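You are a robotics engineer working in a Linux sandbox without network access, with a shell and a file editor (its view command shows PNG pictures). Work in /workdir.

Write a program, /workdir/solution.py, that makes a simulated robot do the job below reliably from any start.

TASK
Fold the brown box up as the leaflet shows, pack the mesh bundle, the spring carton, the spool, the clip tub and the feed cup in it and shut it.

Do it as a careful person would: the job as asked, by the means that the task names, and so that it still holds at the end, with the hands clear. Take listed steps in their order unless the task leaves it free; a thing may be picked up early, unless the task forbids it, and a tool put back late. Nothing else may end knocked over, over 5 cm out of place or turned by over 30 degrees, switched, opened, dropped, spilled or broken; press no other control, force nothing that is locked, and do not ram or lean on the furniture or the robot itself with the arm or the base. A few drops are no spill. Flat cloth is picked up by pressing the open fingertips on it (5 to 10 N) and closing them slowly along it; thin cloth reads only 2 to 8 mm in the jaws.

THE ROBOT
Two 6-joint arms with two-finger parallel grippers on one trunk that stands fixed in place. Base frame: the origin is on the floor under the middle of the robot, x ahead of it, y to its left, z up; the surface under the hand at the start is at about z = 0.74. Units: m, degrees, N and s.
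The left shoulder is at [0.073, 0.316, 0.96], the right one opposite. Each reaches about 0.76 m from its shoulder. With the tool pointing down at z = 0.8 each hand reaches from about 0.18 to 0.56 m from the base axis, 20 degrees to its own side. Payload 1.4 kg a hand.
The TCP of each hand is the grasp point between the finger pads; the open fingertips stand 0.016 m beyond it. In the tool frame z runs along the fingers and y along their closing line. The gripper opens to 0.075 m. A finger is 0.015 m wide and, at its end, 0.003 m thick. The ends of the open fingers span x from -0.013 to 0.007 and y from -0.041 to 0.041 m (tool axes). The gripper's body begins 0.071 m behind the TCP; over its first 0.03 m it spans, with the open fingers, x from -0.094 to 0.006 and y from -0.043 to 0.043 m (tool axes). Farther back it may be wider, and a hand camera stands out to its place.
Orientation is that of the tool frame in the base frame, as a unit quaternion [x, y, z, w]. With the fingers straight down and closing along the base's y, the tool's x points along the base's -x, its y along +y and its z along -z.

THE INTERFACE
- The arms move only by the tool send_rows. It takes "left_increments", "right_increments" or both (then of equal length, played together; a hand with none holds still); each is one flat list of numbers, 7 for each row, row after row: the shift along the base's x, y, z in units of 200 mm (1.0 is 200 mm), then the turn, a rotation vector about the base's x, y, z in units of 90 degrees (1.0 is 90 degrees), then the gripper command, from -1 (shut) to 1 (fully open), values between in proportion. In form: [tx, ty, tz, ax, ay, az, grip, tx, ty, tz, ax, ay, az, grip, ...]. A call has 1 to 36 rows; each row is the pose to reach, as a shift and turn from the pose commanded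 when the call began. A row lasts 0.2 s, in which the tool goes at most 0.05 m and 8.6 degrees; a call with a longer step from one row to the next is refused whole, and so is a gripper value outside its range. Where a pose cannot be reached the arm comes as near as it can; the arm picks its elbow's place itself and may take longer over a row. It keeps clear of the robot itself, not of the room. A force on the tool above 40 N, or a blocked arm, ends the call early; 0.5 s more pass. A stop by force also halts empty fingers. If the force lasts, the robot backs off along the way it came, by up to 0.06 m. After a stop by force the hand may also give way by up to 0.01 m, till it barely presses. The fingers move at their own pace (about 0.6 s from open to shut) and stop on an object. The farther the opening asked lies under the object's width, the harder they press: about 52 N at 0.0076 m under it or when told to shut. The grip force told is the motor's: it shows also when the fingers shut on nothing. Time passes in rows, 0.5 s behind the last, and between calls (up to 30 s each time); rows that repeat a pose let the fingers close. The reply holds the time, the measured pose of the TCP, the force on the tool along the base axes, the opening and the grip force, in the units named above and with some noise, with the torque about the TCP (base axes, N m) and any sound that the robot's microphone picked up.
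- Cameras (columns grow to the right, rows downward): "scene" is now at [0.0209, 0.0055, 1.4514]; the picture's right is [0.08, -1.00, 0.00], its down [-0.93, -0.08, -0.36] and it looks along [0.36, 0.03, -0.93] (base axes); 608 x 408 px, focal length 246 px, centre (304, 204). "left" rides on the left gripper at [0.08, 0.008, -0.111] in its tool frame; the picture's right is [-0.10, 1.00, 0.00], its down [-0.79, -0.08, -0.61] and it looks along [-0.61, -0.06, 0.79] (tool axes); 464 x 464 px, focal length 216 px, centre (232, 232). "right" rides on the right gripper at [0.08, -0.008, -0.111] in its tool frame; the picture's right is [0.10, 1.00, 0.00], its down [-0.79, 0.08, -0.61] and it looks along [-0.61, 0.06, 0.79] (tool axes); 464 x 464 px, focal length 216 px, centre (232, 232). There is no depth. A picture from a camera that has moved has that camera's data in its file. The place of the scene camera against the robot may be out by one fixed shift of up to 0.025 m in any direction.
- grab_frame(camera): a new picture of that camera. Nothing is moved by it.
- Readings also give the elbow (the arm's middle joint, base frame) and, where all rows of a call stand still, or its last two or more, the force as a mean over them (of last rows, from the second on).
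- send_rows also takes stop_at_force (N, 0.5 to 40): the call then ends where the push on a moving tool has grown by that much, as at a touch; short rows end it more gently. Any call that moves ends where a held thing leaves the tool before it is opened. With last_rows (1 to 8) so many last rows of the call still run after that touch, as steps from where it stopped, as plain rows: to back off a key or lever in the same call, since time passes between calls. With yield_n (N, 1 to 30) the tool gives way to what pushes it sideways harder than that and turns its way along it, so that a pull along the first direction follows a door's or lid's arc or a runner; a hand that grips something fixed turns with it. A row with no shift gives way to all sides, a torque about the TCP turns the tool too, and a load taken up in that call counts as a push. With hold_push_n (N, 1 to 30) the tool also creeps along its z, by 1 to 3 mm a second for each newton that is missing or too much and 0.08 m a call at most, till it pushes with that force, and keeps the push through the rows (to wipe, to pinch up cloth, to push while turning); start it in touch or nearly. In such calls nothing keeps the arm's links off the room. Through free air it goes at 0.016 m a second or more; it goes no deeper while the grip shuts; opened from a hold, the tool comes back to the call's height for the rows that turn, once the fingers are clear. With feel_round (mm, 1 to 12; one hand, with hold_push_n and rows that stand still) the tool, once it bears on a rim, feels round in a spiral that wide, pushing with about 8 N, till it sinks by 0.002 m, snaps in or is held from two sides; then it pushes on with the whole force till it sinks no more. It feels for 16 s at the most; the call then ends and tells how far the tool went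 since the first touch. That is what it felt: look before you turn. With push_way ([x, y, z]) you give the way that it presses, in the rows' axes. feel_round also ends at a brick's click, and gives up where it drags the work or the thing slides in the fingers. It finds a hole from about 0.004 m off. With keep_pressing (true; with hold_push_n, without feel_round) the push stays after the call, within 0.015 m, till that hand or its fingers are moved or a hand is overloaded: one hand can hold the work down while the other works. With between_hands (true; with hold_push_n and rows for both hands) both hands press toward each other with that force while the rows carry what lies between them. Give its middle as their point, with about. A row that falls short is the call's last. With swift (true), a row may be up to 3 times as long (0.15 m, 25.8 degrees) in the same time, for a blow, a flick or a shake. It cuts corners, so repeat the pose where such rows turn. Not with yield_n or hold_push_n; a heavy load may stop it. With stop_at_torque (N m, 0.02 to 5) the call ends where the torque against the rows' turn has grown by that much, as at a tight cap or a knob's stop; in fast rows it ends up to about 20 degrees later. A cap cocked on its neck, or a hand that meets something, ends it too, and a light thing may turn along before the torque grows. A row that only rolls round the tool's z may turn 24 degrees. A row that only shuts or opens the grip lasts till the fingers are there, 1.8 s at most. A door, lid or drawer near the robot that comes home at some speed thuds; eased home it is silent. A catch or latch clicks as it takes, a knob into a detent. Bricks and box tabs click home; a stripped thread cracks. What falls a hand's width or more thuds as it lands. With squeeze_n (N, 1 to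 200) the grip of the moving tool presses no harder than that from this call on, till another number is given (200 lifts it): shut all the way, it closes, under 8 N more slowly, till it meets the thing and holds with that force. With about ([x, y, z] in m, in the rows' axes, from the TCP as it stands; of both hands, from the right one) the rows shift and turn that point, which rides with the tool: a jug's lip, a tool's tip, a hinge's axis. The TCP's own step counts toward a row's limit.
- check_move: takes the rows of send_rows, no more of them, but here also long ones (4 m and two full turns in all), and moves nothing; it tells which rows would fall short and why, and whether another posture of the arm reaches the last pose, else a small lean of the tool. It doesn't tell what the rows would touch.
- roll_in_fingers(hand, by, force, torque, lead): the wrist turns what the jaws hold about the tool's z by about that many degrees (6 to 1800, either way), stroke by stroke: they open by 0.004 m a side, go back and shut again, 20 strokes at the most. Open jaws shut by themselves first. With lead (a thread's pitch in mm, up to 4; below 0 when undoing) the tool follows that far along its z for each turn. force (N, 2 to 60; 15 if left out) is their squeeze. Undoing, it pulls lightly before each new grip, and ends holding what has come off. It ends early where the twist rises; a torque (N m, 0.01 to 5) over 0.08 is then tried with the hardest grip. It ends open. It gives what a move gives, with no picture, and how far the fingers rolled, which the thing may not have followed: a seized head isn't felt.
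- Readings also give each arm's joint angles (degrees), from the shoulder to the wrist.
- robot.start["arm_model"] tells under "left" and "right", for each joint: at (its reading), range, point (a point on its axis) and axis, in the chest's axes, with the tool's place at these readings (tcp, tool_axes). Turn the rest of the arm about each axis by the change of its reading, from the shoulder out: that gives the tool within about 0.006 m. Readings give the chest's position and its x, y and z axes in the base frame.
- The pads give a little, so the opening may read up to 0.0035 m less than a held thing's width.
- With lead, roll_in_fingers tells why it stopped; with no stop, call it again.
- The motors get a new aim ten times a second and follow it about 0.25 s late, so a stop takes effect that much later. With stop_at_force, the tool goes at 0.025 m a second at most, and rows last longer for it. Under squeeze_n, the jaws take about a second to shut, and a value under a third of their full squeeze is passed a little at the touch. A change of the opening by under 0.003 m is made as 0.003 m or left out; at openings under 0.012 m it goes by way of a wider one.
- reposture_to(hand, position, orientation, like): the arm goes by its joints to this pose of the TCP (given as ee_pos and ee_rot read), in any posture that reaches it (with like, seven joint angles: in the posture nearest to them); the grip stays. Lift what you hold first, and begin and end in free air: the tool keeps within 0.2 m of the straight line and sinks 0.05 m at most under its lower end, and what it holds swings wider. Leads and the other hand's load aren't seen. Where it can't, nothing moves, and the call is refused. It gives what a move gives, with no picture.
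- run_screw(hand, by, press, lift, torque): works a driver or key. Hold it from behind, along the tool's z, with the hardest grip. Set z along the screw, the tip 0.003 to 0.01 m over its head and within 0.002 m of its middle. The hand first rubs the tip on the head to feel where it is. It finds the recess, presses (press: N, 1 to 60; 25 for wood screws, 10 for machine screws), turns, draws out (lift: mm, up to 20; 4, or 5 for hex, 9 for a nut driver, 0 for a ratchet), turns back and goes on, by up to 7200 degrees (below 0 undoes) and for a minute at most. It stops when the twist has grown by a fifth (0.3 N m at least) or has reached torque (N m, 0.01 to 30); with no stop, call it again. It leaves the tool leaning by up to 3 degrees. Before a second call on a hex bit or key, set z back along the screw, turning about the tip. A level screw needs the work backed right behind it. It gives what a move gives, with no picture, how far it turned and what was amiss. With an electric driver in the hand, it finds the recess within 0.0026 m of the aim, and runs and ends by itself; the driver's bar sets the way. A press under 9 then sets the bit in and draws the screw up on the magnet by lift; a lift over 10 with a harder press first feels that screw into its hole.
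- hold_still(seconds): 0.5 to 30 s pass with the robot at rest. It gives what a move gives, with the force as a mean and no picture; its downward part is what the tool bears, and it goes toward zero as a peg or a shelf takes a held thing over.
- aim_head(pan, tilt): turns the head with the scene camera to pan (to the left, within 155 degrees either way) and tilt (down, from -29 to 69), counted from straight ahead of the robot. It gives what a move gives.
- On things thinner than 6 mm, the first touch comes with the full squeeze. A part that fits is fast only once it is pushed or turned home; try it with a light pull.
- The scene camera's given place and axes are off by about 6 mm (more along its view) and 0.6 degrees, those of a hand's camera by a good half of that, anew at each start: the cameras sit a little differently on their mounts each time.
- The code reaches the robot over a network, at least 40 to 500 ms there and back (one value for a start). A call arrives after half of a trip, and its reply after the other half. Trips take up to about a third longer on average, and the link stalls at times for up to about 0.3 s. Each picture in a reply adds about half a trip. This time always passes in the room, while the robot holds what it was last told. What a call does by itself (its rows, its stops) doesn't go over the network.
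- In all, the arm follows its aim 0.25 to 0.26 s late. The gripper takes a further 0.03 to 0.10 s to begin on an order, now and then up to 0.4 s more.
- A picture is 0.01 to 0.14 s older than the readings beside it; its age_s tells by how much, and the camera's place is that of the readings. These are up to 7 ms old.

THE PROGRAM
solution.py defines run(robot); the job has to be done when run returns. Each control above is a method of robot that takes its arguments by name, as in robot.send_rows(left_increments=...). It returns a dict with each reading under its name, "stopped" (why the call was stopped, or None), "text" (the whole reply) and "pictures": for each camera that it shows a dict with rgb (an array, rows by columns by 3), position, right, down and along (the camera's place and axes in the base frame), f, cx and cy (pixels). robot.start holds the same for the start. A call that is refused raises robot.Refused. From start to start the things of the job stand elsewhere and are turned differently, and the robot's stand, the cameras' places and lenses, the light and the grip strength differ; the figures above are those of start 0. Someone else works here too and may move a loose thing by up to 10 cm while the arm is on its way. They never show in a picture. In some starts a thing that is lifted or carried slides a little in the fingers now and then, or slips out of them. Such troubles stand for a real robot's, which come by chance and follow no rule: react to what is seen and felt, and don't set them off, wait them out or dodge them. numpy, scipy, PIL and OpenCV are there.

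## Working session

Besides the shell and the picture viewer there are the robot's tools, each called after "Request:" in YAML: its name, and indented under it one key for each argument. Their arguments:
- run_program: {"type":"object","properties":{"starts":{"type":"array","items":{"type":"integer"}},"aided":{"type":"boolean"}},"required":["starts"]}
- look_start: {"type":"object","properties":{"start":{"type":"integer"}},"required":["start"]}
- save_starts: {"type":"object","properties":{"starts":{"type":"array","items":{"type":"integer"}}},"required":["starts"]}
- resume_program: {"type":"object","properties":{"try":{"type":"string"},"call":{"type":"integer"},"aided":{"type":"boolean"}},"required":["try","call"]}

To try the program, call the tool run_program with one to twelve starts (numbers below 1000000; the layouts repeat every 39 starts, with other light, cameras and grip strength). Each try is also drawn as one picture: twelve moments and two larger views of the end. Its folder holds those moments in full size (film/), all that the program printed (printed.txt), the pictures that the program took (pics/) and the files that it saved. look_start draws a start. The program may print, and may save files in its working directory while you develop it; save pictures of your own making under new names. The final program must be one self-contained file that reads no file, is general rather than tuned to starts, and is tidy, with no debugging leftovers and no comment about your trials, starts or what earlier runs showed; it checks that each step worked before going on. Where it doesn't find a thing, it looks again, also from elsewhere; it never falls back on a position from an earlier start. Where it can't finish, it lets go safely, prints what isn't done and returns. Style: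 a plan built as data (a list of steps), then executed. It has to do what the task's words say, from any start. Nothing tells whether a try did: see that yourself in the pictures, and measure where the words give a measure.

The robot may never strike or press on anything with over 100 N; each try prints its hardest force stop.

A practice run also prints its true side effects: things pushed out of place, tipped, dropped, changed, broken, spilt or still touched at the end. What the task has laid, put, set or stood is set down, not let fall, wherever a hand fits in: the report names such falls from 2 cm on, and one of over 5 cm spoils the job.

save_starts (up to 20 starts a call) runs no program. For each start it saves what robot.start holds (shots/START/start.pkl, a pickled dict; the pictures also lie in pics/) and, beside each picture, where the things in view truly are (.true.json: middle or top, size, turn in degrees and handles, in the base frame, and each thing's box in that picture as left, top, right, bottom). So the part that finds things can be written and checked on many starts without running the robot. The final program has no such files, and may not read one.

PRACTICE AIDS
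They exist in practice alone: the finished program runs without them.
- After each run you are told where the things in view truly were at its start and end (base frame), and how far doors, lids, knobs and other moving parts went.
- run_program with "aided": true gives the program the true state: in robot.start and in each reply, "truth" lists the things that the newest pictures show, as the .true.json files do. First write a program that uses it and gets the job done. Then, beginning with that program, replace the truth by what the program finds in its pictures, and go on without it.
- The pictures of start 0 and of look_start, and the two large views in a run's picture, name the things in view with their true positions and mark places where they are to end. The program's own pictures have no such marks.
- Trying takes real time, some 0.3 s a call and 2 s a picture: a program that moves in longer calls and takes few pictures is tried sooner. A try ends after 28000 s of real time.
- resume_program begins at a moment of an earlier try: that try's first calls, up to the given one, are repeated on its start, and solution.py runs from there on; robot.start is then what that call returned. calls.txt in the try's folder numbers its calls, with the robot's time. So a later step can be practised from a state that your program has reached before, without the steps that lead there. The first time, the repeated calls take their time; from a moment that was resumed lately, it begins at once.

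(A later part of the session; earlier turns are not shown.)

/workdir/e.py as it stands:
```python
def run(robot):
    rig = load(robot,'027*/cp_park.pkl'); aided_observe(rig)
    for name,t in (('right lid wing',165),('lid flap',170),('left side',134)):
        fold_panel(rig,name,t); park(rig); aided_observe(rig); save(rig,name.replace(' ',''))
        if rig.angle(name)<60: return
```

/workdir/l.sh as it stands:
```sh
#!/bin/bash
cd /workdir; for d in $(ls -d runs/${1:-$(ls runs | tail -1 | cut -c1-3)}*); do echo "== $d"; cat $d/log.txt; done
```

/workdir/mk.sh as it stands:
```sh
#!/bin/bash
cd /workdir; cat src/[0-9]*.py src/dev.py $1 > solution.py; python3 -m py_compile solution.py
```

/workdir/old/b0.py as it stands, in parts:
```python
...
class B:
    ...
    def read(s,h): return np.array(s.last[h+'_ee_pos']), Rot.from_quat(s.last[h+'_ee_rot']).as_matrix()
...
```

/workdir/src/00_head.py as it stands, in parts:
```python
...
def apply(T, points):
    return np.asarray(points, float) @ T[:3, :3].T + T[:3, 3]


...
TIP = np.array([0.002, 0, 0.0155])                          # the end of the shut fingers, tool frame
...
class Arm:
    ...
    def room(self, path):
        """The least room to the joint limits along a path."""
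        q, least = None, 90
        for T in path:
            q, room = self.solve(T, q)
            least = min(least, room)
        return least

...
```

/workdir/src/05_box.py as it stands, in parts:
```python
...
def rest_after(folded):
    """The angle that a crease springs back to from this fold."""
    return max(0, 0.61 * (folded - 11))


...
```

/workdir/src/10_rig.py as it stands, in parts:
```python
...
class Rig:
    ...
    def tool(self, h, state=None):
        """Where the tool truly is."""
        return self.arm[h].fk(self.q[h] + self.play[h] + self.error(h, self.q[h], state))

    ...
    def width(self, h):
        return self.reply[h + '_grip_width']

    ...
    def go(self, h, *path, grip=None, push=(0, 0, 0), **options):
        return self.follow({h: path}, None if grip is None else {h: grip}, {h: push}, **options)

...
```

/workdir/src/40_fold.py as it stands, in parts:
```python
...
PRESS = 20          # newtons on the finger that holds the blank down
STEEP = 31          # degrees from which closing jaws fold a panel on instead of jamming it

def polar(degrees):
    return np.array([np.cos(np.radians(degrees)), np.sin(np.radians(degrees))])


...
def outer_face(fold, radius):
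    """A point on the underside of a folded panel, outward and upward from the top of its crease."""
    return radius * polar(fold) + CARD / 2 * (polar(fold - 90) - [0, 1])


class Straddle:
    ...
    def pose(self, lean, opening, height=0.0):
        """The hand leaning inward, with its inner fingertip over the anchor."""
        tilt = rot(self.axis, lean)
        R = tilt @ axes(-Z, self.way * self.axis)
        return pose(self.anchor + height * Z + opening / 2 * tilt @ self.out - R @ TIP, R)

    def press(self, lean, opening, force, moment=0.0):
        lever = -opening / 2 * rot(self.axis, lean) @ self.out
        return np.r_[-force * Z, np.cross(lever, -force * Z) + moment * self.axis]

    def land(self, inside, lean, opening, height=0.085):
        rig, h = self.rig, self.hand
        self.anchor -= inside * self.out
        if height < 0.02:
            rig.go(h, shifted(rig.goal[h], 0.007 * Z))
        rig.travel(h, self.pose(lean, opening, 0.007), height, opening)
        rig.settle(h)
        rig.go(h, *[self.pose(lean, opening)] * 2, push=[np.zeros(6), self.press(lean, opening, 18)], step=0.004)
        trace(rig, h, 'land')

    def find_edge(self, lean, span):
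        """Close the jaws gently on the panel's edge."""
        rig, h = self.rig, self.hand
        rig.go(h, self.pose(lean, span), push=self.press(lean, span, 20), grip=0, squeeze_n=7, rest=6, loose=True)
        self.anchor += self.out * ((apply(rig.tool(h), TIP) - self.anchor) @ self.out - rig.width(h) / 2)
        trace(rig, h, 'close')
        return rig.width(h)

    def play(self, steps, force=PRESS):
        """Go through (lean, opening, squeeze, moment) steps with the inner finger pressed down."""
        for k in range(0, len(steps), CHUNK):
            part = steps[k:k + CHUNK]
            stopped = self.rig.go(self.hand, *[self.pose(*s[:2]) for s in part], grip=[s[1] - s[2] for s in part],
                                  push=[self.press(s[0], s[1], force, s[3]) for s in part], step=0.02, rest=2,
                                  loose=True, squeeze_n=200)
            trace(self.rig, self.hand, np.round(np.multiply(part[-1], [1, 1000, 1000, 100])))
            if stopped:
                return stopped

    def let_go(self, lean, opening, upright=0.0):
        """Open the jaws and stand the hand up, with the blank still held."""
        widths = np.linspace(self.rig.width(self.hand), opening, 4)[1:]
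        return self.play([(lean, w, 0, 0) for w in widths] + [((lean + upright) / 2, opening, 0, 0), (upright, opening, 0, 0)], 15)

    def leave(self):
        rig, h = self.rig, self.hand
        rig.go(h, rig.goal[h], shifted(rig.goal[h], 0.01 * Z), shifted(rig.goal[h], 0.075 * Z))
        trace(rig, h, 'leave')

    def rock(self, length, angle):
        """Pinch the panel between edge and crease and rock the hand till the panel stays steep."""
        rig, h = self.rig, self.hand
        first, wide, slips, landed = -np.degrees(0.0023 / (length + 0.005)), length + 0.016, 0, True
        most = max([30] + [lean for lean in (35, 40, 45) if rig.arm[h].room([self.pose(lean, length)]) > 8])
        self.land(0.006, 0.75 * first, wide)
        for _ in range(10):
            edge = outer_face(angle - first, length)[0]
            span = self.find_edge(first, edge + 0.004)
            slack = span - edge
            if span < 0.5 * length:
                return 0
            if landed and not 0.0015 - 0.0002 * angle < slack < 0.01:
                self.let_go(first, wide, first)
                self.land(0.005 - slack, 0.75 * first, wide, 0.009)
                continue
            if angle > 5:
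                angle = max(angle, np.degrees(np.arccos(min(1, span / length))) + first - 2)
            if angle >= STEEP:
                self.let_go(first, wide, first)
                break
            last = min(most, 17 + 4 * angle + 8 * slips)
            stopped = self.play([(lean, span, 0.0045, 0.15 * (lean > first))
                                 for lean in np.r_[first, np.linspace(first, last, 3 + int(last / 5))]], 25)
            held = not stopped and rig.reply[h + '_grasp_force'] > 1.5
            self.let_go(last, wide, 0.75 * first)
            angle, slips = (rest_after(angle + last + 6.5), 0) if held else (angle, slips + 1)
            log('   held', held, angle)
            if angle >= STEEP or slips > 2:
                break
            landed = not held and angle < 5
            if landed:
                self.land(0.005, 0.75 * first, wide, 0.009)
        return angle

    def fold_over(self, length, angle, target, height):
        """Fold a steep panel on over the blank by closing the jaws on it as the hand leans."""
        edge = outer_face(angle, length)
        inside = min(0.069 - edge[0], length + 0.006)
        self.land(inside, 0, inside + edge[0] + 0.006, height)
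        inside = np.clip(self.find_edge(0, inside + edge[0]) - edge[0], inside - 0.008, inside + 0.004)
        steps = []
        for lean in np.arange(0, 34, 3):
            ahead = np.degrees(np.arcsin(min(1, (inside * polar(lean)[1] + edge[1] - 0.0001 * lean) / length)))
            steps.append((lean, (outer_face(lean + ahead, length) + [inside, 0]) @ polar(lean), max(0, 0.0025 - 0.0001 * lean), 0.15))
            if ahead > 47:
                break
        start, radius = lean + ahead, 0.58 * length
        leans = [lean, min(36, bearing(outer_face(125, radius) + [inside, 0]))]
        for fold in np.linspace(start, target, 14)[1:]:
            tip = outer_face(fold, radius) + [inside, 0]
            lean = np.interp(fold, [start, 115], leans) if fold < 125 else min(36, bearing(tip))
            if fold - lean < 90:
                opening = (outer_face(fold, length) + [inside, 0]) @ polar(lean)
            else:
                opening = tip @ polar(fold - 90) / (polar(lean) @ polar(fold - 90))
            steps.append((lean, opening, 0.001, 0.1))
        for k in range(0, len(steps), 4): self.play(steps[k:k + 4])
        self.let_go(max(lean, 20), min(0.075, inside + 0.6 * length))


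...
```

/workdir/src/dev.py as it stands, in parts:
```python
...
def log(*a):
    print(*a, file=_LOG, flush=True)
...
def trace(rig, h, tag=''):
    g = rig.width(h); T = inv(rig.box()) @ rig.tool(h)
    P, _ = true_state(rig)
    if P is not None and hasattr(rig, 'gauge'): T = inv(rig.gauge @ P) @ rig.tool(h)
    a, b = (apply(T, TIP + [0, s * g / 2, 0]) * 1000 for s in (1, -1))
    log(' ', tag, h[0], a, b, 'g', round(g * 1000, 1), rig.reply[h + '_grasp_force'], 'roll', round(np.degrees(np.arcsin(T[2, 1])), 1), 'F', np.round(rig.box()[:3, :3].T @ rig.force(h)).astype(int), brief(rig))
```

```bash
cd /workdir; ./l.sh | grep -v '0.  0.\]' | cut -c1-150
```

```text
== runs/032_start25
right lid wing right -1 3.848776669057301
  land r [133.4 214.8  -1. ] [ 82.3 214.8   1. ] g 51.2 1.0 roll -2.3 F [ 1  0 20] box 401 144 -179.9 RS=73
  close r [122.  214.7  -1.7] [ 84.  214.6   0.4] g 38.1 10.9 roll -3.2 F [ 2  1 22] box 400 144 -179.8 RS=73
  [17. 38.  4. 15.] r [117.4 215.5   9.1] [ 83.8 215.3  -1.2] g 35.2 10.3 roll 17.2 F [ 2  1 24] box 400 144 -179.8 RLW=22 RS=73
   held True 7.93
  close r [122.  214.4  -0.9] [ 88.4 214.3   0.7] g 33.6 10.2 roll -2.7 F [ 0  1 19] box 399 144 -179.8 RLW=6 RS=73
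  [30. 34.  4. 15.] r [113.4 216.3  13. ] [ 85.7 215.8  -2.4] g 31.7 12.7 roll 29.2 F [ 4  3 25] box 399 144 -179.8 RLW=36 RS=73
   held True 22.244075405648907
  close r [121.5 214.   -1.2] [ 89.6 214.    0.7] g 32.0 8.0 roll -3.3 F [-1 -1 19] box 398 145 -179.7 RLW=10 RS=73
  [30. 32.  4. 15.] r [113.  216.2  13. ] [ 86.2 215.7  -2. ] g 30.7 16.4 roll 29.3 F [ 1  2 25] box 398 145 -179.7 RLW=44 RS=73
   held True 29.123885997445832
  close r [120.6 214.2  -0.8] [ 89.2 213.9   1. ] g 31.4 6.4 roll -3.4 F [ 1  1 19] box 397 145 -179.8 RLW=14 RS=73
  [30. 31.  4. 15.] r [112.3 215.9  12.7] [ 85.7 215.5  -2.1] g 30.4 21.1 roll 29.2 F [ 3  1 24] box 397 145 -179.8 RLW=48 RS=73
   held True 33.32057045844195
  land r [126.3 213.6   0.6] [ 51.7 213.7   0.2] g 74.6 0.0 roll 0.3 F [ 1  0 21] box 396 144 -179.7 RLW=17 RS=73
  close r [120.3 213.9   0.8] [ 52.5 213.7  -0.2] g 67.8 11.2 roll 0.9 F [ 3  0 21] box 396 144 -179.9 RLW=19 RS=73
  [ 9. 66.  2. 15.] r [116.5 214.2   9.8] [ 51.9 214.   -0.3] g 65.3 4.6 roll 8.9 F [ 2  1 21] box 396 144 -179.9 RLW=36 RS=73
  [20. 57.  1. 10.] r [110.3 214.8  18.2] [ 58.4 214.5  -1.2] g 55.4 0.7 roll 20.4 F [ 4  1 19] box 397 144 -179.8 RLW=47 RS=73
  [28. 42.  1. 10.] r [110.5 213.9  17.9] [ 75.9 214.7  -2.2] g 40.0 0.2 roll 30.2 F [ 3  1 19] box 401 147 -178.1 RLW=22 RS=73
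  [30. 28.  1. 10.] r [ 97.1 214.3  11.4] [ 75.2 214.9  -2.5] g 25.9 0.1 roll 32.2 F [-2 -3 19] box 401 147 -178.2 RLW=22 RS=73
  [16. 19.  1. 10.] r [ 93.1 213.6   4.7] [ 76.5 214.2  -1. ] g 17.6 0.0 roll 18.8 F [-2 -2 18] box 400 147 -178.1 RLW=22 RS=73
  leave r [125.9 213.   76. ] [ 67.8 214.9  75.7] g 58.2 0.0 roll 0.3 F [ 0  0 -3] box 401 147 -178.0 RLW=22 RS=73
CHECKPOINT rightlidwing call 97
```

```bash
cd /workdir
python - <<'EOF'
s=open('src/40_fold.py').read()
a=s.index("    def rock(self"); b=s.index("    def fold_over(self")
s=s[:a]+'''    def rock(self, length, angle):
        """Pinch the panel between edge and crease and rock the hand till the panel stays steep."""
        rig, h = self.rig, self.hand
        first, wide, slips, inside, height = -np.degrees(0.0023 / (length + 0.006)), length + 0.018, 0, 0, 0.085
        most = max([30] + [lean for lean in (35, 40, 45) if rig.arm[h].room([self.pose(lean, length)]) > 8])
        for _ in range(9):
            self.land(0.008 - inside, 0.75 * first, wide, height)
            edge, height = outer_face(angle - first, length)[0], 0.009
            span = self.find_edge(first, edge + 0.007)
            inside = span - edge
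            if span < 0.5 * length:
                return 0
            if not 0.002 < inside < 0.012:
                self.let_go(first, wide, first)
                continue
            leans = np.r_[first, np.linspace(first, min(most, 17 + 4 * angle + 8 * slips), 8)]
            ahead = np.arcsin(np.minimum(0.8, polar(angle - first)[1] + (inside + 0.002) * (polar(leans)[1] - polar(first)[1]) / length))
            spans = span + inside * (polar(leans)[0] - 1) + length * (np.cos(ahead) - np.cos(ahead[0]))
            stopped = self.play([(lean, w, 0.0042 - 0.00004 * lean, 0.15 * (lean > first)) for lean, w in zip(leans, spans)], 25)
            held = not stopped and rig.reply[h + '_grasp_force'] > 1.5
            inside -= np.clip(spans[-1] - rig.width(h), 0, 0.004)
            self.let_go(leans[-1], wide, 0.75 * first)
            angle, slips = (rest_after(leans[-1] + np.degrees(ahead[-1])), 0) if held else (angle, slips + 1)
            log('   held', held, angle, leans[-1] + np.degrees(ahead[-1]))
            if angle >= STEEP or slips > 2:
                break
        self.anchor += inside * self.out
        return angle

'''+s[b:]
s=s.replace("""        return self.play([(lean, w, 0, 0) for w in widths] + [((lean + upright) / 2, opening, 0, 0), (upright, opening, 0, 0)], 15)
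""","""        self.play([(lean, w, 0, 0) for w in widths] + [((lean + upright) / 2, opening, 0, 0), (upright, opening, 0, 0)], 15)
        self.note_anchor()

    def note_anchor(self):
        self.anchor += self.out * ((apply(self.rig.tool(self.hand), TIP) - self.anchor) @ self.out - self.rig.width(self.hand) / 2)
""").replace("        self.anchor += self.out * ((apply(rig.tool(h), TIP) - self.anchor) @ self.out - rig.width(h) / 2)\n","        self.note_anchor()\n")
open('src/40_fold.py','w').write(s)
EOF
./mk.sh e.py
```

```text
(no output)
```

Request:
resume_program:
  try: "027_start25"
  call: 65
  aided: true

```text
start 25: the program ran to its end; ended at 175 s after 28 calls; force stops 0; side effects: none; picture: runs/033_start25/film.png
truly, at the start (base frame, m): brown box middle [0.378, 0.141, 0.741], turned -178.0 degrees; mesh bundle middle [0.301, 0.398, 0.75], turned -98.0 degrees; brown box inside top [0.379, 0.139, 0.743], turned -178.0 degrees; spring carton middle [0.365, -0.343, 0.753], turned -99.0 degrees; spool middle [0.402, 0.428, 0.752], turned 62.0 degrees; clip tub middle [0.54, 0.387, 0.754], turned -44.0 degrees; feed cup middle [0.518, -0.258, 0.755], turned 28.0 degrees; brown box wall top middle [0.375, 0.274, 0.741], turned to -0.0 degrees (shut 90.0, open 0.0); brown box inner wall middle [0.374, 0.299, 0.741], turned to 0.0 degrees (shut 90.0, open 0.0); brown box front wall middle [0.376, 0.249, 0.741], turned to -0.0 degrees (shut 90.0, open 0.0); brown box right front ear middle [0.263, 0.248, 0.741], turned to -0.0 degrees (shut 90.0, open 0.0); brown box right side middle [0.265, 0.138, 0.741], turned to 0.0 degrees (shut 90.0, open 0.0); brown box left front ear middle [0.488, 0.254, 0.741], turned to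 -0.0 degrees (shut 90.0, open 0.0); brown box left side middle [0.492, 0.144, 0.741], turned to 0.0 degrees (shut 90.0, open 0.0); brown box lid flap middle [0.387, -0.169, 0.741], turned to 0.0 degrees (shut 90.0, open 0.0); brown box back wall middle [0.381, 0.033, 0.741], turned to -0.0 degrees (shut 90.0, open 0.0)
truly, at the end (base frame, m): brown box middle [0.398, 0.144, 0.742], turned -180.0 degrees; mesh bundle middle [0.301, 0.398, 0.75], turned -98.0 degrees; brown box inside top [0.398, 0.143, 0.743], turned -180.0 degrees; spring carton middle [0.365, -0.343, 0.753], turned -99.0 degrees; spool middle [0.402, 0.428, 0.752], turned 62.0 degrees; clip tub middle [0.54, 0.387, 0.754], turned -44.0 degrees; feed cup middle [0.518, -0.258, 0.755], turned 28.0 degrees; brown box right front ear middle [0.3, 0.254, 0.762], turned to -0.5 degrees (shut 90.0, open 0.0); brown box inner wall middle [0.397, 0.302, 0.742], turned to -0.0 degrees (shut 90.0, open 0.0); brown box wall top middle [0.397, 0.278, 0.742], turned to -0.0 degrees (shut 90.0, open 0.0); brown box front wall middle [0.398, 0.253, 0.742], turned to 0.1 degrees (shut 90.0, open 0.0); brown box right side middle [0.3, 0.144, 0.762], turned to 73.2 degrees (shut 90.0, open 0.0); brown box lid flap middle [0.4, -0.165, 0.742], turned to 0.2 degrees (shut 90.0, open 0.0); brown box right lid wing middle [0.297, -0.07, 0.748], turned to 21.4 degrees (shut 90.0, open 0.0); brown box left front ear middle [0.51, 0.255, 0.742], turned to 0.1 degrees (shut 90.0, open 0.0); brown box right back ear middle [0.301, 0.036, 0.762], turned to -0.5 degrees (shut 90.0, open 0.0)
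truly, parts that move: brown box wall top turns from 90 (shut) to 0 (open) degrees: -0 at the start, -0 to -0 on the way, -0 at the end; brown box inner wall turns from 90 (shut) to 0 (open) degrees: 0 at the start, 0 to 0 on the way, -0 at the end; brown box front wall turns from 90 (shut) to 0 (open) degrees: -0 at the start, -0 to 0.1 on the way, 0.1 at the end; brown box right front ear turns from 90 (shut) to 0 (open) degrees: -0 at the start, -0.5 to -0 on the way, -0.5 at the end; brown box right side turns from 90 (shut) to 0 (open) degrees: 0 at the start, 0 to 73.4 on the way, 73.2 at the end; brown box left front ear turns from 90 (shut) to 0 (open) degrees: -0 at the start, -0 to 0.1 on the way, 0.1 at the end; brown box left side turns from 90 (shut) to 0 (open) degrees: 0 at the start, 0 to 0.3 on the way, 0.3 at the end; brown box lid flap turns from 90 (shut) to 0 (open) degrees: 0 at the start, 0 to 0.2 on the way, 0.2 at the end
```

```bash
cd /workdir; ./l.sh | grep -v '0.  0.\]\| land' | cut -c1-150
```

```text
== runs/033_start25
right lid wing right -1 3.848776669057301
  close r [123.6 214.4  -1.9] [ 80.8 214.3   0.3] g 42.9 5.2 roll -2.9 F [ 0  0 21] box 400 144 -179.9 RS=73
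  [17. 42.  4. 15.] r [116.5 215.1  10. ] [ 80.1 214.8  -1.1] g 38.1 0.0 roll 16.9 F [ 1  2 24] box 399 144 -179.8 RS=73
   held False 0.1 26.489076792429028
  close r [121.8 215.3  -1.8] [ 78.9 215.3   0.2] g 42.9 6.3 roll -2.7 F [ 1  0 23] box 399 144 -179.9 RS=73
  [25. 42.  3. 15.] r [110.7 216.4  13.8] [ 76.4 216.   -2. ] g 37.8 0.0 roll 24.7 F [ 2  2 24] box 399 144 -179.9 RLW=5 RS=73
   held False 0.1 36.62175333040593
  close r [121.6 216.7  -1.7] [ 77.8 216.4   0.1] g 43.8 6.6 roll -2.4 F [ 3  0 24] box 398 144 -179.8 RLW=7 RS=73
  [30. 42.  3. 15.] r [110.5 217.6  16.8] [ 75.8 217.1  -2.6] g 39.7 0.0 roll 29.2 F [ 4  2 24] box 398 144 -179.8 RLW=50 RS=73
   held False 0.1 43.23524144238644
  leave r [129.9 217.   71.9] [ 76.6 217.3  74.5] g 53.4 0.1 roll -2.8 F [ 0  1 -2] box 398 144 -179.8 RLW=21 RS=73
CHECKPOINT rightlidwing call 93
```

```bash
cd /workdir; python - <<'EOF'
s=open('src/40_fold.py').read()
a=s.index("    def find_edge(self"); b=s.index("    def play(self")
s=s[:a]+'''    def find_edge(self, lean, span):
        """Close the jaws on the panel's edge."""
        rig, h = self.rig, self.hand
        rig.go(h, self.pose(lean, span), push=self.press(lean, span, 20), grip=span - 0.013, squeeze_n=11, rest=5, loose=True)
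        trace(rig, h, 'close')
        return rig.width(h)

'''+s[b:]
s=s.replace("        self.note_anchor()\n\n    def note_anchor(self):\n        self.anchor += self.out * ((apply(self.rig.tool(self.hand), TIP) - self.anchor) @ self.out - self.rig.width(self.hand) / 2)\n","")
a=s.index("    def rock(self"); b=s.index("        steps = []")
s=s[:a]+'''    def rock(self, length, angle):
        """Pinch the panel between edge and crease and rock the hand till the panel stays steep."""
        rig, h = self.rig, self.hand
        first, wide, height = -np.degrees(0.0023 / (length + 0.006)), length + 0.018, 0.085
        most = max([30] + [lean for lean in (35, 40, 45) if rig.arm[h].room([self.pose(lean, length)]) > 8])
        self.anchor -= 0.0075 * self.out
        for _ in range(8):
            self.land(0.75 * first, wide, height)
            edge = outer_face(angle - first, length)[0]
            span = self.find_edge(first, edge + 0.006)
            if height > 0.02 and not 0.003 < span - edge < 0.01:
                self.let_go(first, wide, first)
                self.anchor += np.clip(span - edge - 0.006, -0.008, 0.008) * self.out
                height = 0.021
                continue
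            last, height = min(most, 18 + 4 * angle), 0.009
            self.play([(lean, span, 0.0045, 0.15 * (lean > first)) for lean in np.r_[first, np.linspace(first, last, 8)]], 25)
            self.let_go(last, wide, 0.75 * first)
            angle = rest_after(angle + last + 7) if angle > 3 else 4.5
            log('   guess', angle)
            if angle >= STEEP:
                break
        self.anchor += 0.0075 * self.out
        return angle

    def fold_over(self, length, angle, target, height):
        """Fold a steep panel on over the blank by closing the jaws on it as the hand leans."""
        edge = outer_face(angle, length)
        inside = min(0.067 - edge[0], length + 0.006)
        self.anchor -= inside * self.out
        self.land(-1, 0.075, height)
        inside = np.clip(self.find_edge(-1, inside + edge[0]) - edge[0], inside - 0.003, inside + 0.003)
'''+s[b:]
s=s.replace("def land(self, inside, lean,","def land(self, lean,").replace("        self.anchor -= inside * self.out\n        if height < 0.02:","        if height < 0.03:")
s=s.replace("STEEP = 31 ","STEEP = 32 ")
open('src/40_fold.py','w').write(s)
EOF
./mk.sh e.py
```

```text
(no output)
```

Request:
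resume_program:
  try: "027_start25"
  call: 65
  aided: true

```text
start 25: the program ran to its end; ended at 209 s after 46 calls; force stops 0; side effects: none; picture: runs/034_start25/film.png
truly, at the start (base frame, m): brown box middle [0.378, 0.141, 0.741], turned -178.0 degrees; mesh bundle middle [0.301, 0.398, 0.75], turned -98.0 degrees; brown box inside top [0.379, 0.139, 0.743], turned -178.0 degrees; spring carton middle [0.365, -0.343, 0.753], turned -99.0 degrees; spool middle [0.402, 0.428, 0.752], turned 62.0 degrees; clip tub middle [0.54, 0.387, 0.754], turned -44.0 degrees; feed cup middle [0.518, -0.258, 0.755], turned 28.0 degrees; brown box wall top middle [0.375, 0.274, 0.741], turned to -0.0 degrees (shut 90.0, open 0.0); brown box inner wall middle [0.374, 0.299, 0.741], turned to 0.0 degrees (shut 90.0, open 0.0); brown box front wall middle [0.376, 0.249, 0.741], turned to -0.0 degrees (shut 90.0, open 0.0); brown box right front ear middle [0.263, 0.248, 0.741], turned to -0.0 degrees (shut 90.0, open 0.0); brown box right side middle [0.265, 0.138, 0.741], turned to 0.0 degrees (shut 90.0, open 0.0); brown box left front ear middle [0.488, 0.254, 0.741], turned to -0.0 degrees (shut 90.0, open 0.0); brown box left side middle [0.492, 0.144, 0.741], turned to 0.0 degrees (shut 90.0, open 0.0); brown box lid flap middle [0.387, -0.169, 0.741], turned to 0.0 degrees (shut 90.0, open 0.0); brown box back wall middle [0.381, 0.033, 0.741], turned to -0.0 degrees (shut 90.0, open 0.0)
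truly, at the end (base frame, m): brown box middle [0.41, 0.151, 0.742], turned -176.0 degrees; mesh bundle middle [0.301, 0.398, 0.75], turned -98.0 degrees; brown box inside top [0.41, 0.149, 0.743], turned -176.0 degrees; spring carton middle [0.365, -0.343, 0.753], turned -99.0 degrees; spool middle [0.402, 0.428, 0.752], turned 62.0 degrees; clip tub middle [0.54, 0.387, 0.754], turned -44.0 degrees; feed cup middle [0.518, -0.258, 0.755], turned 28.0 degrees; brown box right front ear middle [0.305, 0.255, 0.762], turned to -0.5 degrees (shut 90.0, open 0.0); brown box inner wall middle [0.4, 0.308, 0.742], turned to -0.0 degrees (shut 90.0, open 0.0); brown box wall top middle [0.401, 0.284, 0.742], turned to -0.0 degrees (shut 90.0, open 0.0); brown box front wall middle [0.403, 0.259, 0.742], turned to 0.1 degrees (shut 90.0, open 0.0); brown box right side middle [0.313, 0.145, 0.762], turned to 73.0 degrees (shut 90.0, open 0.0); brown box lid flap middle [0.431, -0.158, 0.742], turned to 0.6 degrees (shut 90.0, open 0.0); brown box left front ear middle [0.516, 0.269, 0.742], turned to 0.1 degrees (shut 90.0, open 0.0); brown box right lid wing middle [0.324, -0.069, 0.751], turned to 35.0 degrees (shut 90.0, open 0.0); brown box right back ear middle [0.32, 0.037, 0.762], turned to -0.5 degrees (shut 90.0, open 0.0)
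truly, parts that move: brown box wall top turns from 90 (shut) to 0 (open) degrees: -0 at the start, -0 to -0 on the way, -0 at the end; brown box inner wall turns from 90 (shut) to 0 (open) degrees: 0 at the start, 0 to 0 on the way, -0 at the end; brown box front wall turns from 90 (shut) to 0 (open) degrees: -0 at the start, -0 to 0.1 on the way, 0.1 at the end; brown box right front ear turns from 90 (shut) to 0 (open) degrees: -0 at the start, -0.5 to -0 on the way, -0.5 at the end; brown box right side turns from 90 (shut) to 0 (open) degrees: 0 at the start, 0 to 73.4 on the way, 73 at the end; brown box left front ear turns from 90 (shut) to 0 (open) degrees: -0 at the start, -0 to 0.1 on the way, 0.1 at the end; brown box left side turns from 90 (shut) to 0 (open) degrees: 0 at the start, 0 to 0.3 on the way, 0.3 at the end; brown box lid flap turns from 90 (shut) to 0 (open) degrees: 0 at the start, 0 to 0.6 on the way, 0.6 at the end
```

```bash
cd /workdir; ./l.sh | grep -v '0.  0.\]\| land' | cut -c1-150
```

```text
== runs/034_start25
right lid wing right -1 3.848776669057301
  close r [121.9 213.8  -1.7] [ 81.3 213.5   0.3] g 40.6 10.4 roll -2.9 F [ 1  0 22] box 400 144 -179.7 RS=73
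  [18. 41.  4. 15.] r [114.5 214.8   9.6] [ 81.4 214.5  -1.4] g 34.9 0.1 roll 18.3 F [ 2  1 24] box 400 144 -179.7 RS=73
   guess 4.5
  close r [121.6 215.5  -1.7] [ 82.2 215.4   0.2] g 39.4 14.1 roll -2.7 F [ 2 -1 21] box 400 144 -179.9 RS=73
  [30. 39.  4. 15.] r [111.  216.9  15.6] [ 79.3 216.4  -2.5] g 36.5 6.6 roll 29.8 F [ 4  2 25] box 400 144 -179.9 RLW=39 RS=73
   guess 18.605
  close r [120.7 214.8  -1.4] [ 80.8 214.5   0.4] g 40.0 14.4 roll -2.6 F [ 2  0 22] box 399 145 -179.7 RLW=15 RS=73
  [30. 40.  4. 15.] r [109.7 216.2  14.9] [ 78.5 215.6  -2.6] g 35.8 0.3 roll 29.4 F [ 5  3 24] box 399 145 -179.7 RLW=54 RS=73
   guess 27.20905
  close r [118.  214.5  -1.3] [ 80.2 214.2   0.5] g 37.8 11.6 roll -2.8 F [ 1 -2 22] box 399 145 -179.8 RLW=24 RS=73
  [30. 38.  4. 15.] r [108.  216.1  13.5] [ 79.7 215.7  -2.7] g 32.6 0.0 roll 29.8 F [ 4  2 23] box 399 145 -179.8 RLW=62 RS=73
   guess 32.4575205
  close r [117.8 212.8  -0.9] [ 50.  213.   -0.2] g 67.8 11.9 roll -0.5 F [ 2  1 21] box 398 145 -179.7 RLW=29 RS=73
  [ 9. 66.  2. 15.] r [112.3 213.7   9. ] [ 49.1 213.5  -0.7] g 64.0 1.1 roll 8.8 F [ 2  1 19] box 398 145 -179.7 RLW=49 RS=73
  [20. 57.  1. 10.] r [102.9 214.   17.7] [ 49.9 213.8  -1.4] g 56.3 0.0 roll 19.8 F [ 4  0 20] box 398 145 -179.7 RLW=68 RS=73
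  [28. 42.  1. 10.] r [104.1 214.   17.6] [ 68.8 214.6  -2.4] g 40.6 0.1 roll 29.5 F [ 5  1 19] box 404 148 -178.2 RLW=69 RS=73
  [30. 28.  1. 10.] r [109.  214.4  14.2] [ 83.8 215.4  -2.4] g 30.1 14.5 roll 33.4 F [-2 -3 19] box 408 150 -176.9 RLW=60 RS=73
  [16. 19.  1. 10.] r [108.4 214.6  12.9] [ 87.9 215.2   5.3] g 21.8 22.2 roll 20.5 F [-1 -3 19] box 409 150 -176.9 RLW=54 RS=73
  leave r [134.2 212.3  74.8] [ 75.8 216.4  74.7] g 58.6 0.1 roll 0.1 F [-1 -1 -2] box 410 151 -176.0 RLW=35 RS=73
CHECKPOINT rightlidwing call 111
```

```bash
cd /workdir && wc -l src/*.py && cat src/00_head.py src/05_box.py
```

```text
  171 src/00_head.py
   62 src/05_box.py
  186 src/10_rig.py
  113 src/20_see.py
  148 src/40_fold.py
   87 src/dev.py
  767 total
"""Fold the mailer box, pack five things in it and shut it."""
import re

import cv2
import numpy as np
from scipy.ndimage import map_coordinates
from scipy.spatial.transform import Rotation

TABLE = 0.74
MM = 0.001
X, Y, Z = np.eye(3)
HANDS = ('left', 'right')
SIDE = {'left': 1, 'right': -1}
OTHER = {'left': 'right', 'right': 'left'}


class Failed(Exception):
    """A step could not be done."""


# ---------------------------------------------------------------- geometry

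def unit(v):
    v = np.asarray(v, float)
    return v / np.linalg.norm(v)


def turn(vec):
    return cv2.Rodrigues(np.asarray(vec, float))[0]


def rot(axis, degrees):
    return turn(unit(axis) * np.radians(degrees))


def rotvec(R):
    return Rotation.from_matrix(R).as_rotvec()


def pose(p=(0, 0, 0), R=np.eye(3)):
    T = np.eye(4)
    T[:3, :3], T[:3, 3] = R, p
    return T


def inv(T):
    return pose(-T[:3, :3].T @ T[:3, 3], T[:3, :3].T)


def apply(T, points):
    return np.asarray(points, float) @ T[:3, :3].T + T[:3, 3]


def axes(z, x):
    """The rotation with this z axis and its x axis as near to x as can be."""
    z = unit(z)
    x = unit(np.asarray(x, float) - z * (z @ x))
    return np.column_stack([x, np.cross(z, x), z])


def about(point, axis, degrees):
    R = rot(axis, degrees)
    return pose(np.asarray(point) - R @ point, R)


def nudged(T, twist):
    """T shifted by twist[:3] and turned about its own origin by twist[3:]."""
    return pose(T[:3, 3] + twist[:3], turn(twist[3:]) @ T[:3, :3])


def shifted(T, shift):
    return pose(T[:3, 3] + shift, T[:3, :3])


def twist_to(A, B):
    return np.r_[B[:3, 3] - A[:3, 3], rotvec(B[:3, :3] @ A[:3, :3].T)]


def cross(a, b):
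    return np.stack([a[..., 1] * b[..., 2] - a[..., 2] * b[..., 1],
                     a[..., 2] * b[..., 0] - a[..., 0] * b[..., 2],
                     a[..., 0] * b[..., 1] - a[..., 1] * b[..., 0]], -1)


DOWN = axes(-Z, -X)


# ---------------------------------------------------------------- the arms

JOINTS = [0, 1, 3, 4, 5, 6]
FRICTION = np.array([0.24, 0.65, 0.55, 0.38, 0.42, 0.35])   # degrees that a joint trails its aim
PLAY = np.array([0.18, 0.05, 0.04, 0.05, 0.07, 0.04])       # degrees of backlash, each way
STIFFNESS = np.array([80, 80, 80, 10, 10, 10])              # N m a radian
TIP = np.array([0.002, 0, 0.0155])                          # the end of the shut fingers, tool frame
SAG = np.array([0.0, 0.07, 0.05, 0.55, 0.35, 0.0])          # degrees for each N m of weight


class Arm:
    """Kinematics of one arm; angles in degrees."""

    def __init__(self, start, hand):
        model = start['arm_model'][hand]
        chest = pose(start['chest position'], np.array(start['chest axes']).T)
        self.zero = np.array(model['at'])[JOINTS]
        self.low, self.high = np.array(model['range'])[JOINTS].T
        self.points = apply(chest, np.array(model['point'])[JOINTS])
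        self.axes = np.array([chest[:3, :3] @ unit(model['axis'][j]) for j in JOINTS])
        tool = Rotation.from_matrix(np.array(model['tool_axes']).T).as_matrix()
        self.tool = chest @ pose(model['tcp'], tool)

    def chain(self, q):
        """The tool's pose, and a point on and the direction of each joint's axis."""
        R, t = np.eye(3), np.zeros(3)
        points, dirs = np.empty((6, 3)), np.empty((6, 3))
        for j, angle in enumerate(np.radians(q - self.zero)):
            points[j], dirs[j] = R @ self.points[j] + t, R @ self.axes[j]
            Q = turn(dirs[j] * angle)
            R, t = Q @ R, Q @ (t - points[j]) + points[j]
        return pose(t, R) @ self.tool, points, dirs

    def fk(self, q):
        return self.chain(q)[0]

    def jacobian(self, q, point=(0, 0, 0)):
        T, points, dirs = self.chain(q)
        return np.vstack([cross(dirs, apply(T, point) - points).T, dirs.T])

    def strain(self, q, wrench):
        """How far the aim must lie beyond q for the fingertips to put this force and torque on things."""
        return np.degrees(self.jacobian(q, TIP).T @ wrench / STIFFNESS) if np.any(wrench) else 0

    def ik(self, goal, q, rounds=30):
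        """Joint angles near q for this pose, and how far they miss it (m)."""
        weight = np.array([1, 1, 1, 0.15, 0.15, 0.15])
        for _ in range(rounds):
            T, points, dirs = self.chain(q)
            miss = weight * np.r_[goal[:3, 3] - T[:3, 3], cv2.Rodrigues(goal[:3, :3] @ T[:3, :3].T)[0].ravel()]
            if miss @ miss < 1e-9:
                break
            J = weight[:, None] * np.vstack([cross(dirs, T[:3, 3] - points).T, dirs.T])
            step = np.degrees(np.linalg.solve(J.T @ J + 2e-5 * np.eye(6), J.T @ miss))
            q = np.clip(q + step * min(1, 25 / (abs(step).max() + 1e-9)), self.low, self.high)
        return q, np.linalg.norm(miss)

    def solve(self, goal, q=None):
        """Joint angles for a pose, and the degrees left to the nearest limit (below 0: out of reach)."""
        if q is None:
            way = apply(goal, [-0.044, 0, -0.13]) - self.points[0]
            bearing = np.degrees(np.arctan2(way[1], way[0]))
            roll = (np.degrees(np.arctan2(goal[1, 0], goal[0, 0])) - bearing) % 360 - 180
            q = np.clip([-bearing, 45, 95, 35, 90, roll], self.low, self.high)
        q, miss = self.ik(goal, q)
        return q, -1000 * miss if miss > 0.0005 else min((q - self.low).min(), (self.high - q).min())

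    def room(self, path):
        """The least room to the joint limits along a path."""
        q, least = None, 90
        for T in path:
            q, room = self.solve(T, q)
            least = min(least, room)
        return least

    def sag(self, q):
        """How far the joints give under the arm's weight."""
        T, points, dirs = self.chain(q)
        places = np.array([(points[1] + points[2]) / 2, (points[2] + points[3]) / 2, (points[3] + points[4]) / 2,
                           points[5], apply(T, [-0.028, 0, -0.1])])
        masses = np.array([1.2, 1.0, 0.45, 0.4, 0.78])
        borne = np.arange(1, 6)[None] >= np.arange(6)[:, None]
        levers = cross(places[None] - points[:, None], -9.81 * Z) * (borne * masses)[..., None]
        return SAG * (levers.sum(1) * dirs).sum(1)


# ---------------------------------------------------------------- the box

CARD = 0.003


class Panel:
    """A piece of the blank. Millimetres on the flat blank: x to its right, y toward the lid."""

    def __init__(self, parent, crease, out, corners):
        self.parent = parent
        self.crease, self.out = np.r_[np.multiply(crease, MM), CARD / 2], np.r_[out, 0.0]
        self.axis = np.cross(self.out, Z)
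        self.corners = np.array(corners) * MM
        self.length = ((self.corners - self.crease[:2]) @ self.out[:2]).max()


def both_ways(half):
    return half + [(-x, y) for x, y in half[::-1]]


PANELS = {
    'base': Panel(None, (0, 0), (1, 0), both_ways([(91.5, -86.7), (91.5, 86.7)])),
    'front wall': Panel('base', (0, -86.7), (0, -1), both_ways([(92, -129.6), (92, -86.7)])),
    'wall top': Panel('front wall', (0, -129.6), (0, -1), both_ways([(89, -136.2), (89, -129.6)])),
    'inner wall': Panel('wall top', (0, -136.2), (0, -1), both_ways([(86.2, -176.6), (89, -136.2)])),
    'back wall': Panel('base', (0, 86.7), (0, 1), both_ways([(92, 86.7), (92, 129.7)])),
    'lid': Panel('back wall', (0, 129.7), (0, 1), both_ways([(87, 129.7), (87, 286.3), (82, 292.7)])),
    'lid flap': Panel('lid', (0, 292.7), (0, 1), both_ways([(82, 292.7), (70.5, 327.4)]))}
for end, sign in (('right', 1), ('left', -1)):
    for name, parent, crease, out, corners in (
            ('side', 'base', (91.5, 0), (1, 0), [(91.5, -83.4), (134.7, -83.4), (134.7, 83.4), (91.5, 83.4)]),
            ('front ear', end + ' side', (114, -83.4), (0, -1),
             [(94.7, -138.2), (122.8, -138.2), (133, -118.1), (133, -83.4), (94.7, -83.4)]),
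            ('back ear', end + ' side', (114, 83.4), (0, 1),
             [(94.7, 83.4), (133, 83.4), (133, 114.4), (122.8, 134.6), (94.7, 134.6)]),
            ('lid wing', 'lid', (87, 215), (1, 0),
             [(87, 136), (98, 139.9), (107.8, 150), (114.9, 160.9), (122, 175), (122, 272.7), (87, 286.3)])):
        PANELS[end + ' ' + name] = Panel(parent, np.multiply(crease, (sign, 1)), np.multiply(out, (sign, 1)),
                                         [(sign * x, y) for x, y in corners[::sign]])
HINGE = {name: 32 + k for k, name in enumerate(PANELS) if k}     # where the estimate keeps each fold's angle


def panel_frames(state):
    """For each panel, the motion that takes it from the flat blank to where it is."""
    x, y, yaw = state[BOX]
    frames = {'base': pose([x, y, TABLE], turn(yaw * Z))}
    for name, index in HINGE.items():
        panel = PANELS[name]
        R = turn(panel.axis * state[index])
        frames[name] = frames[panel.parent] @ pose(panel.crease - R @ panel.crease, R)
    return frames


def rest_after(folded):
    """The angle that a crease springs back to from this fold."""
    return max(0, 0.61 * (folded - 11))


def fold_for(rest):
    return rest / 0.61 + 11
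```

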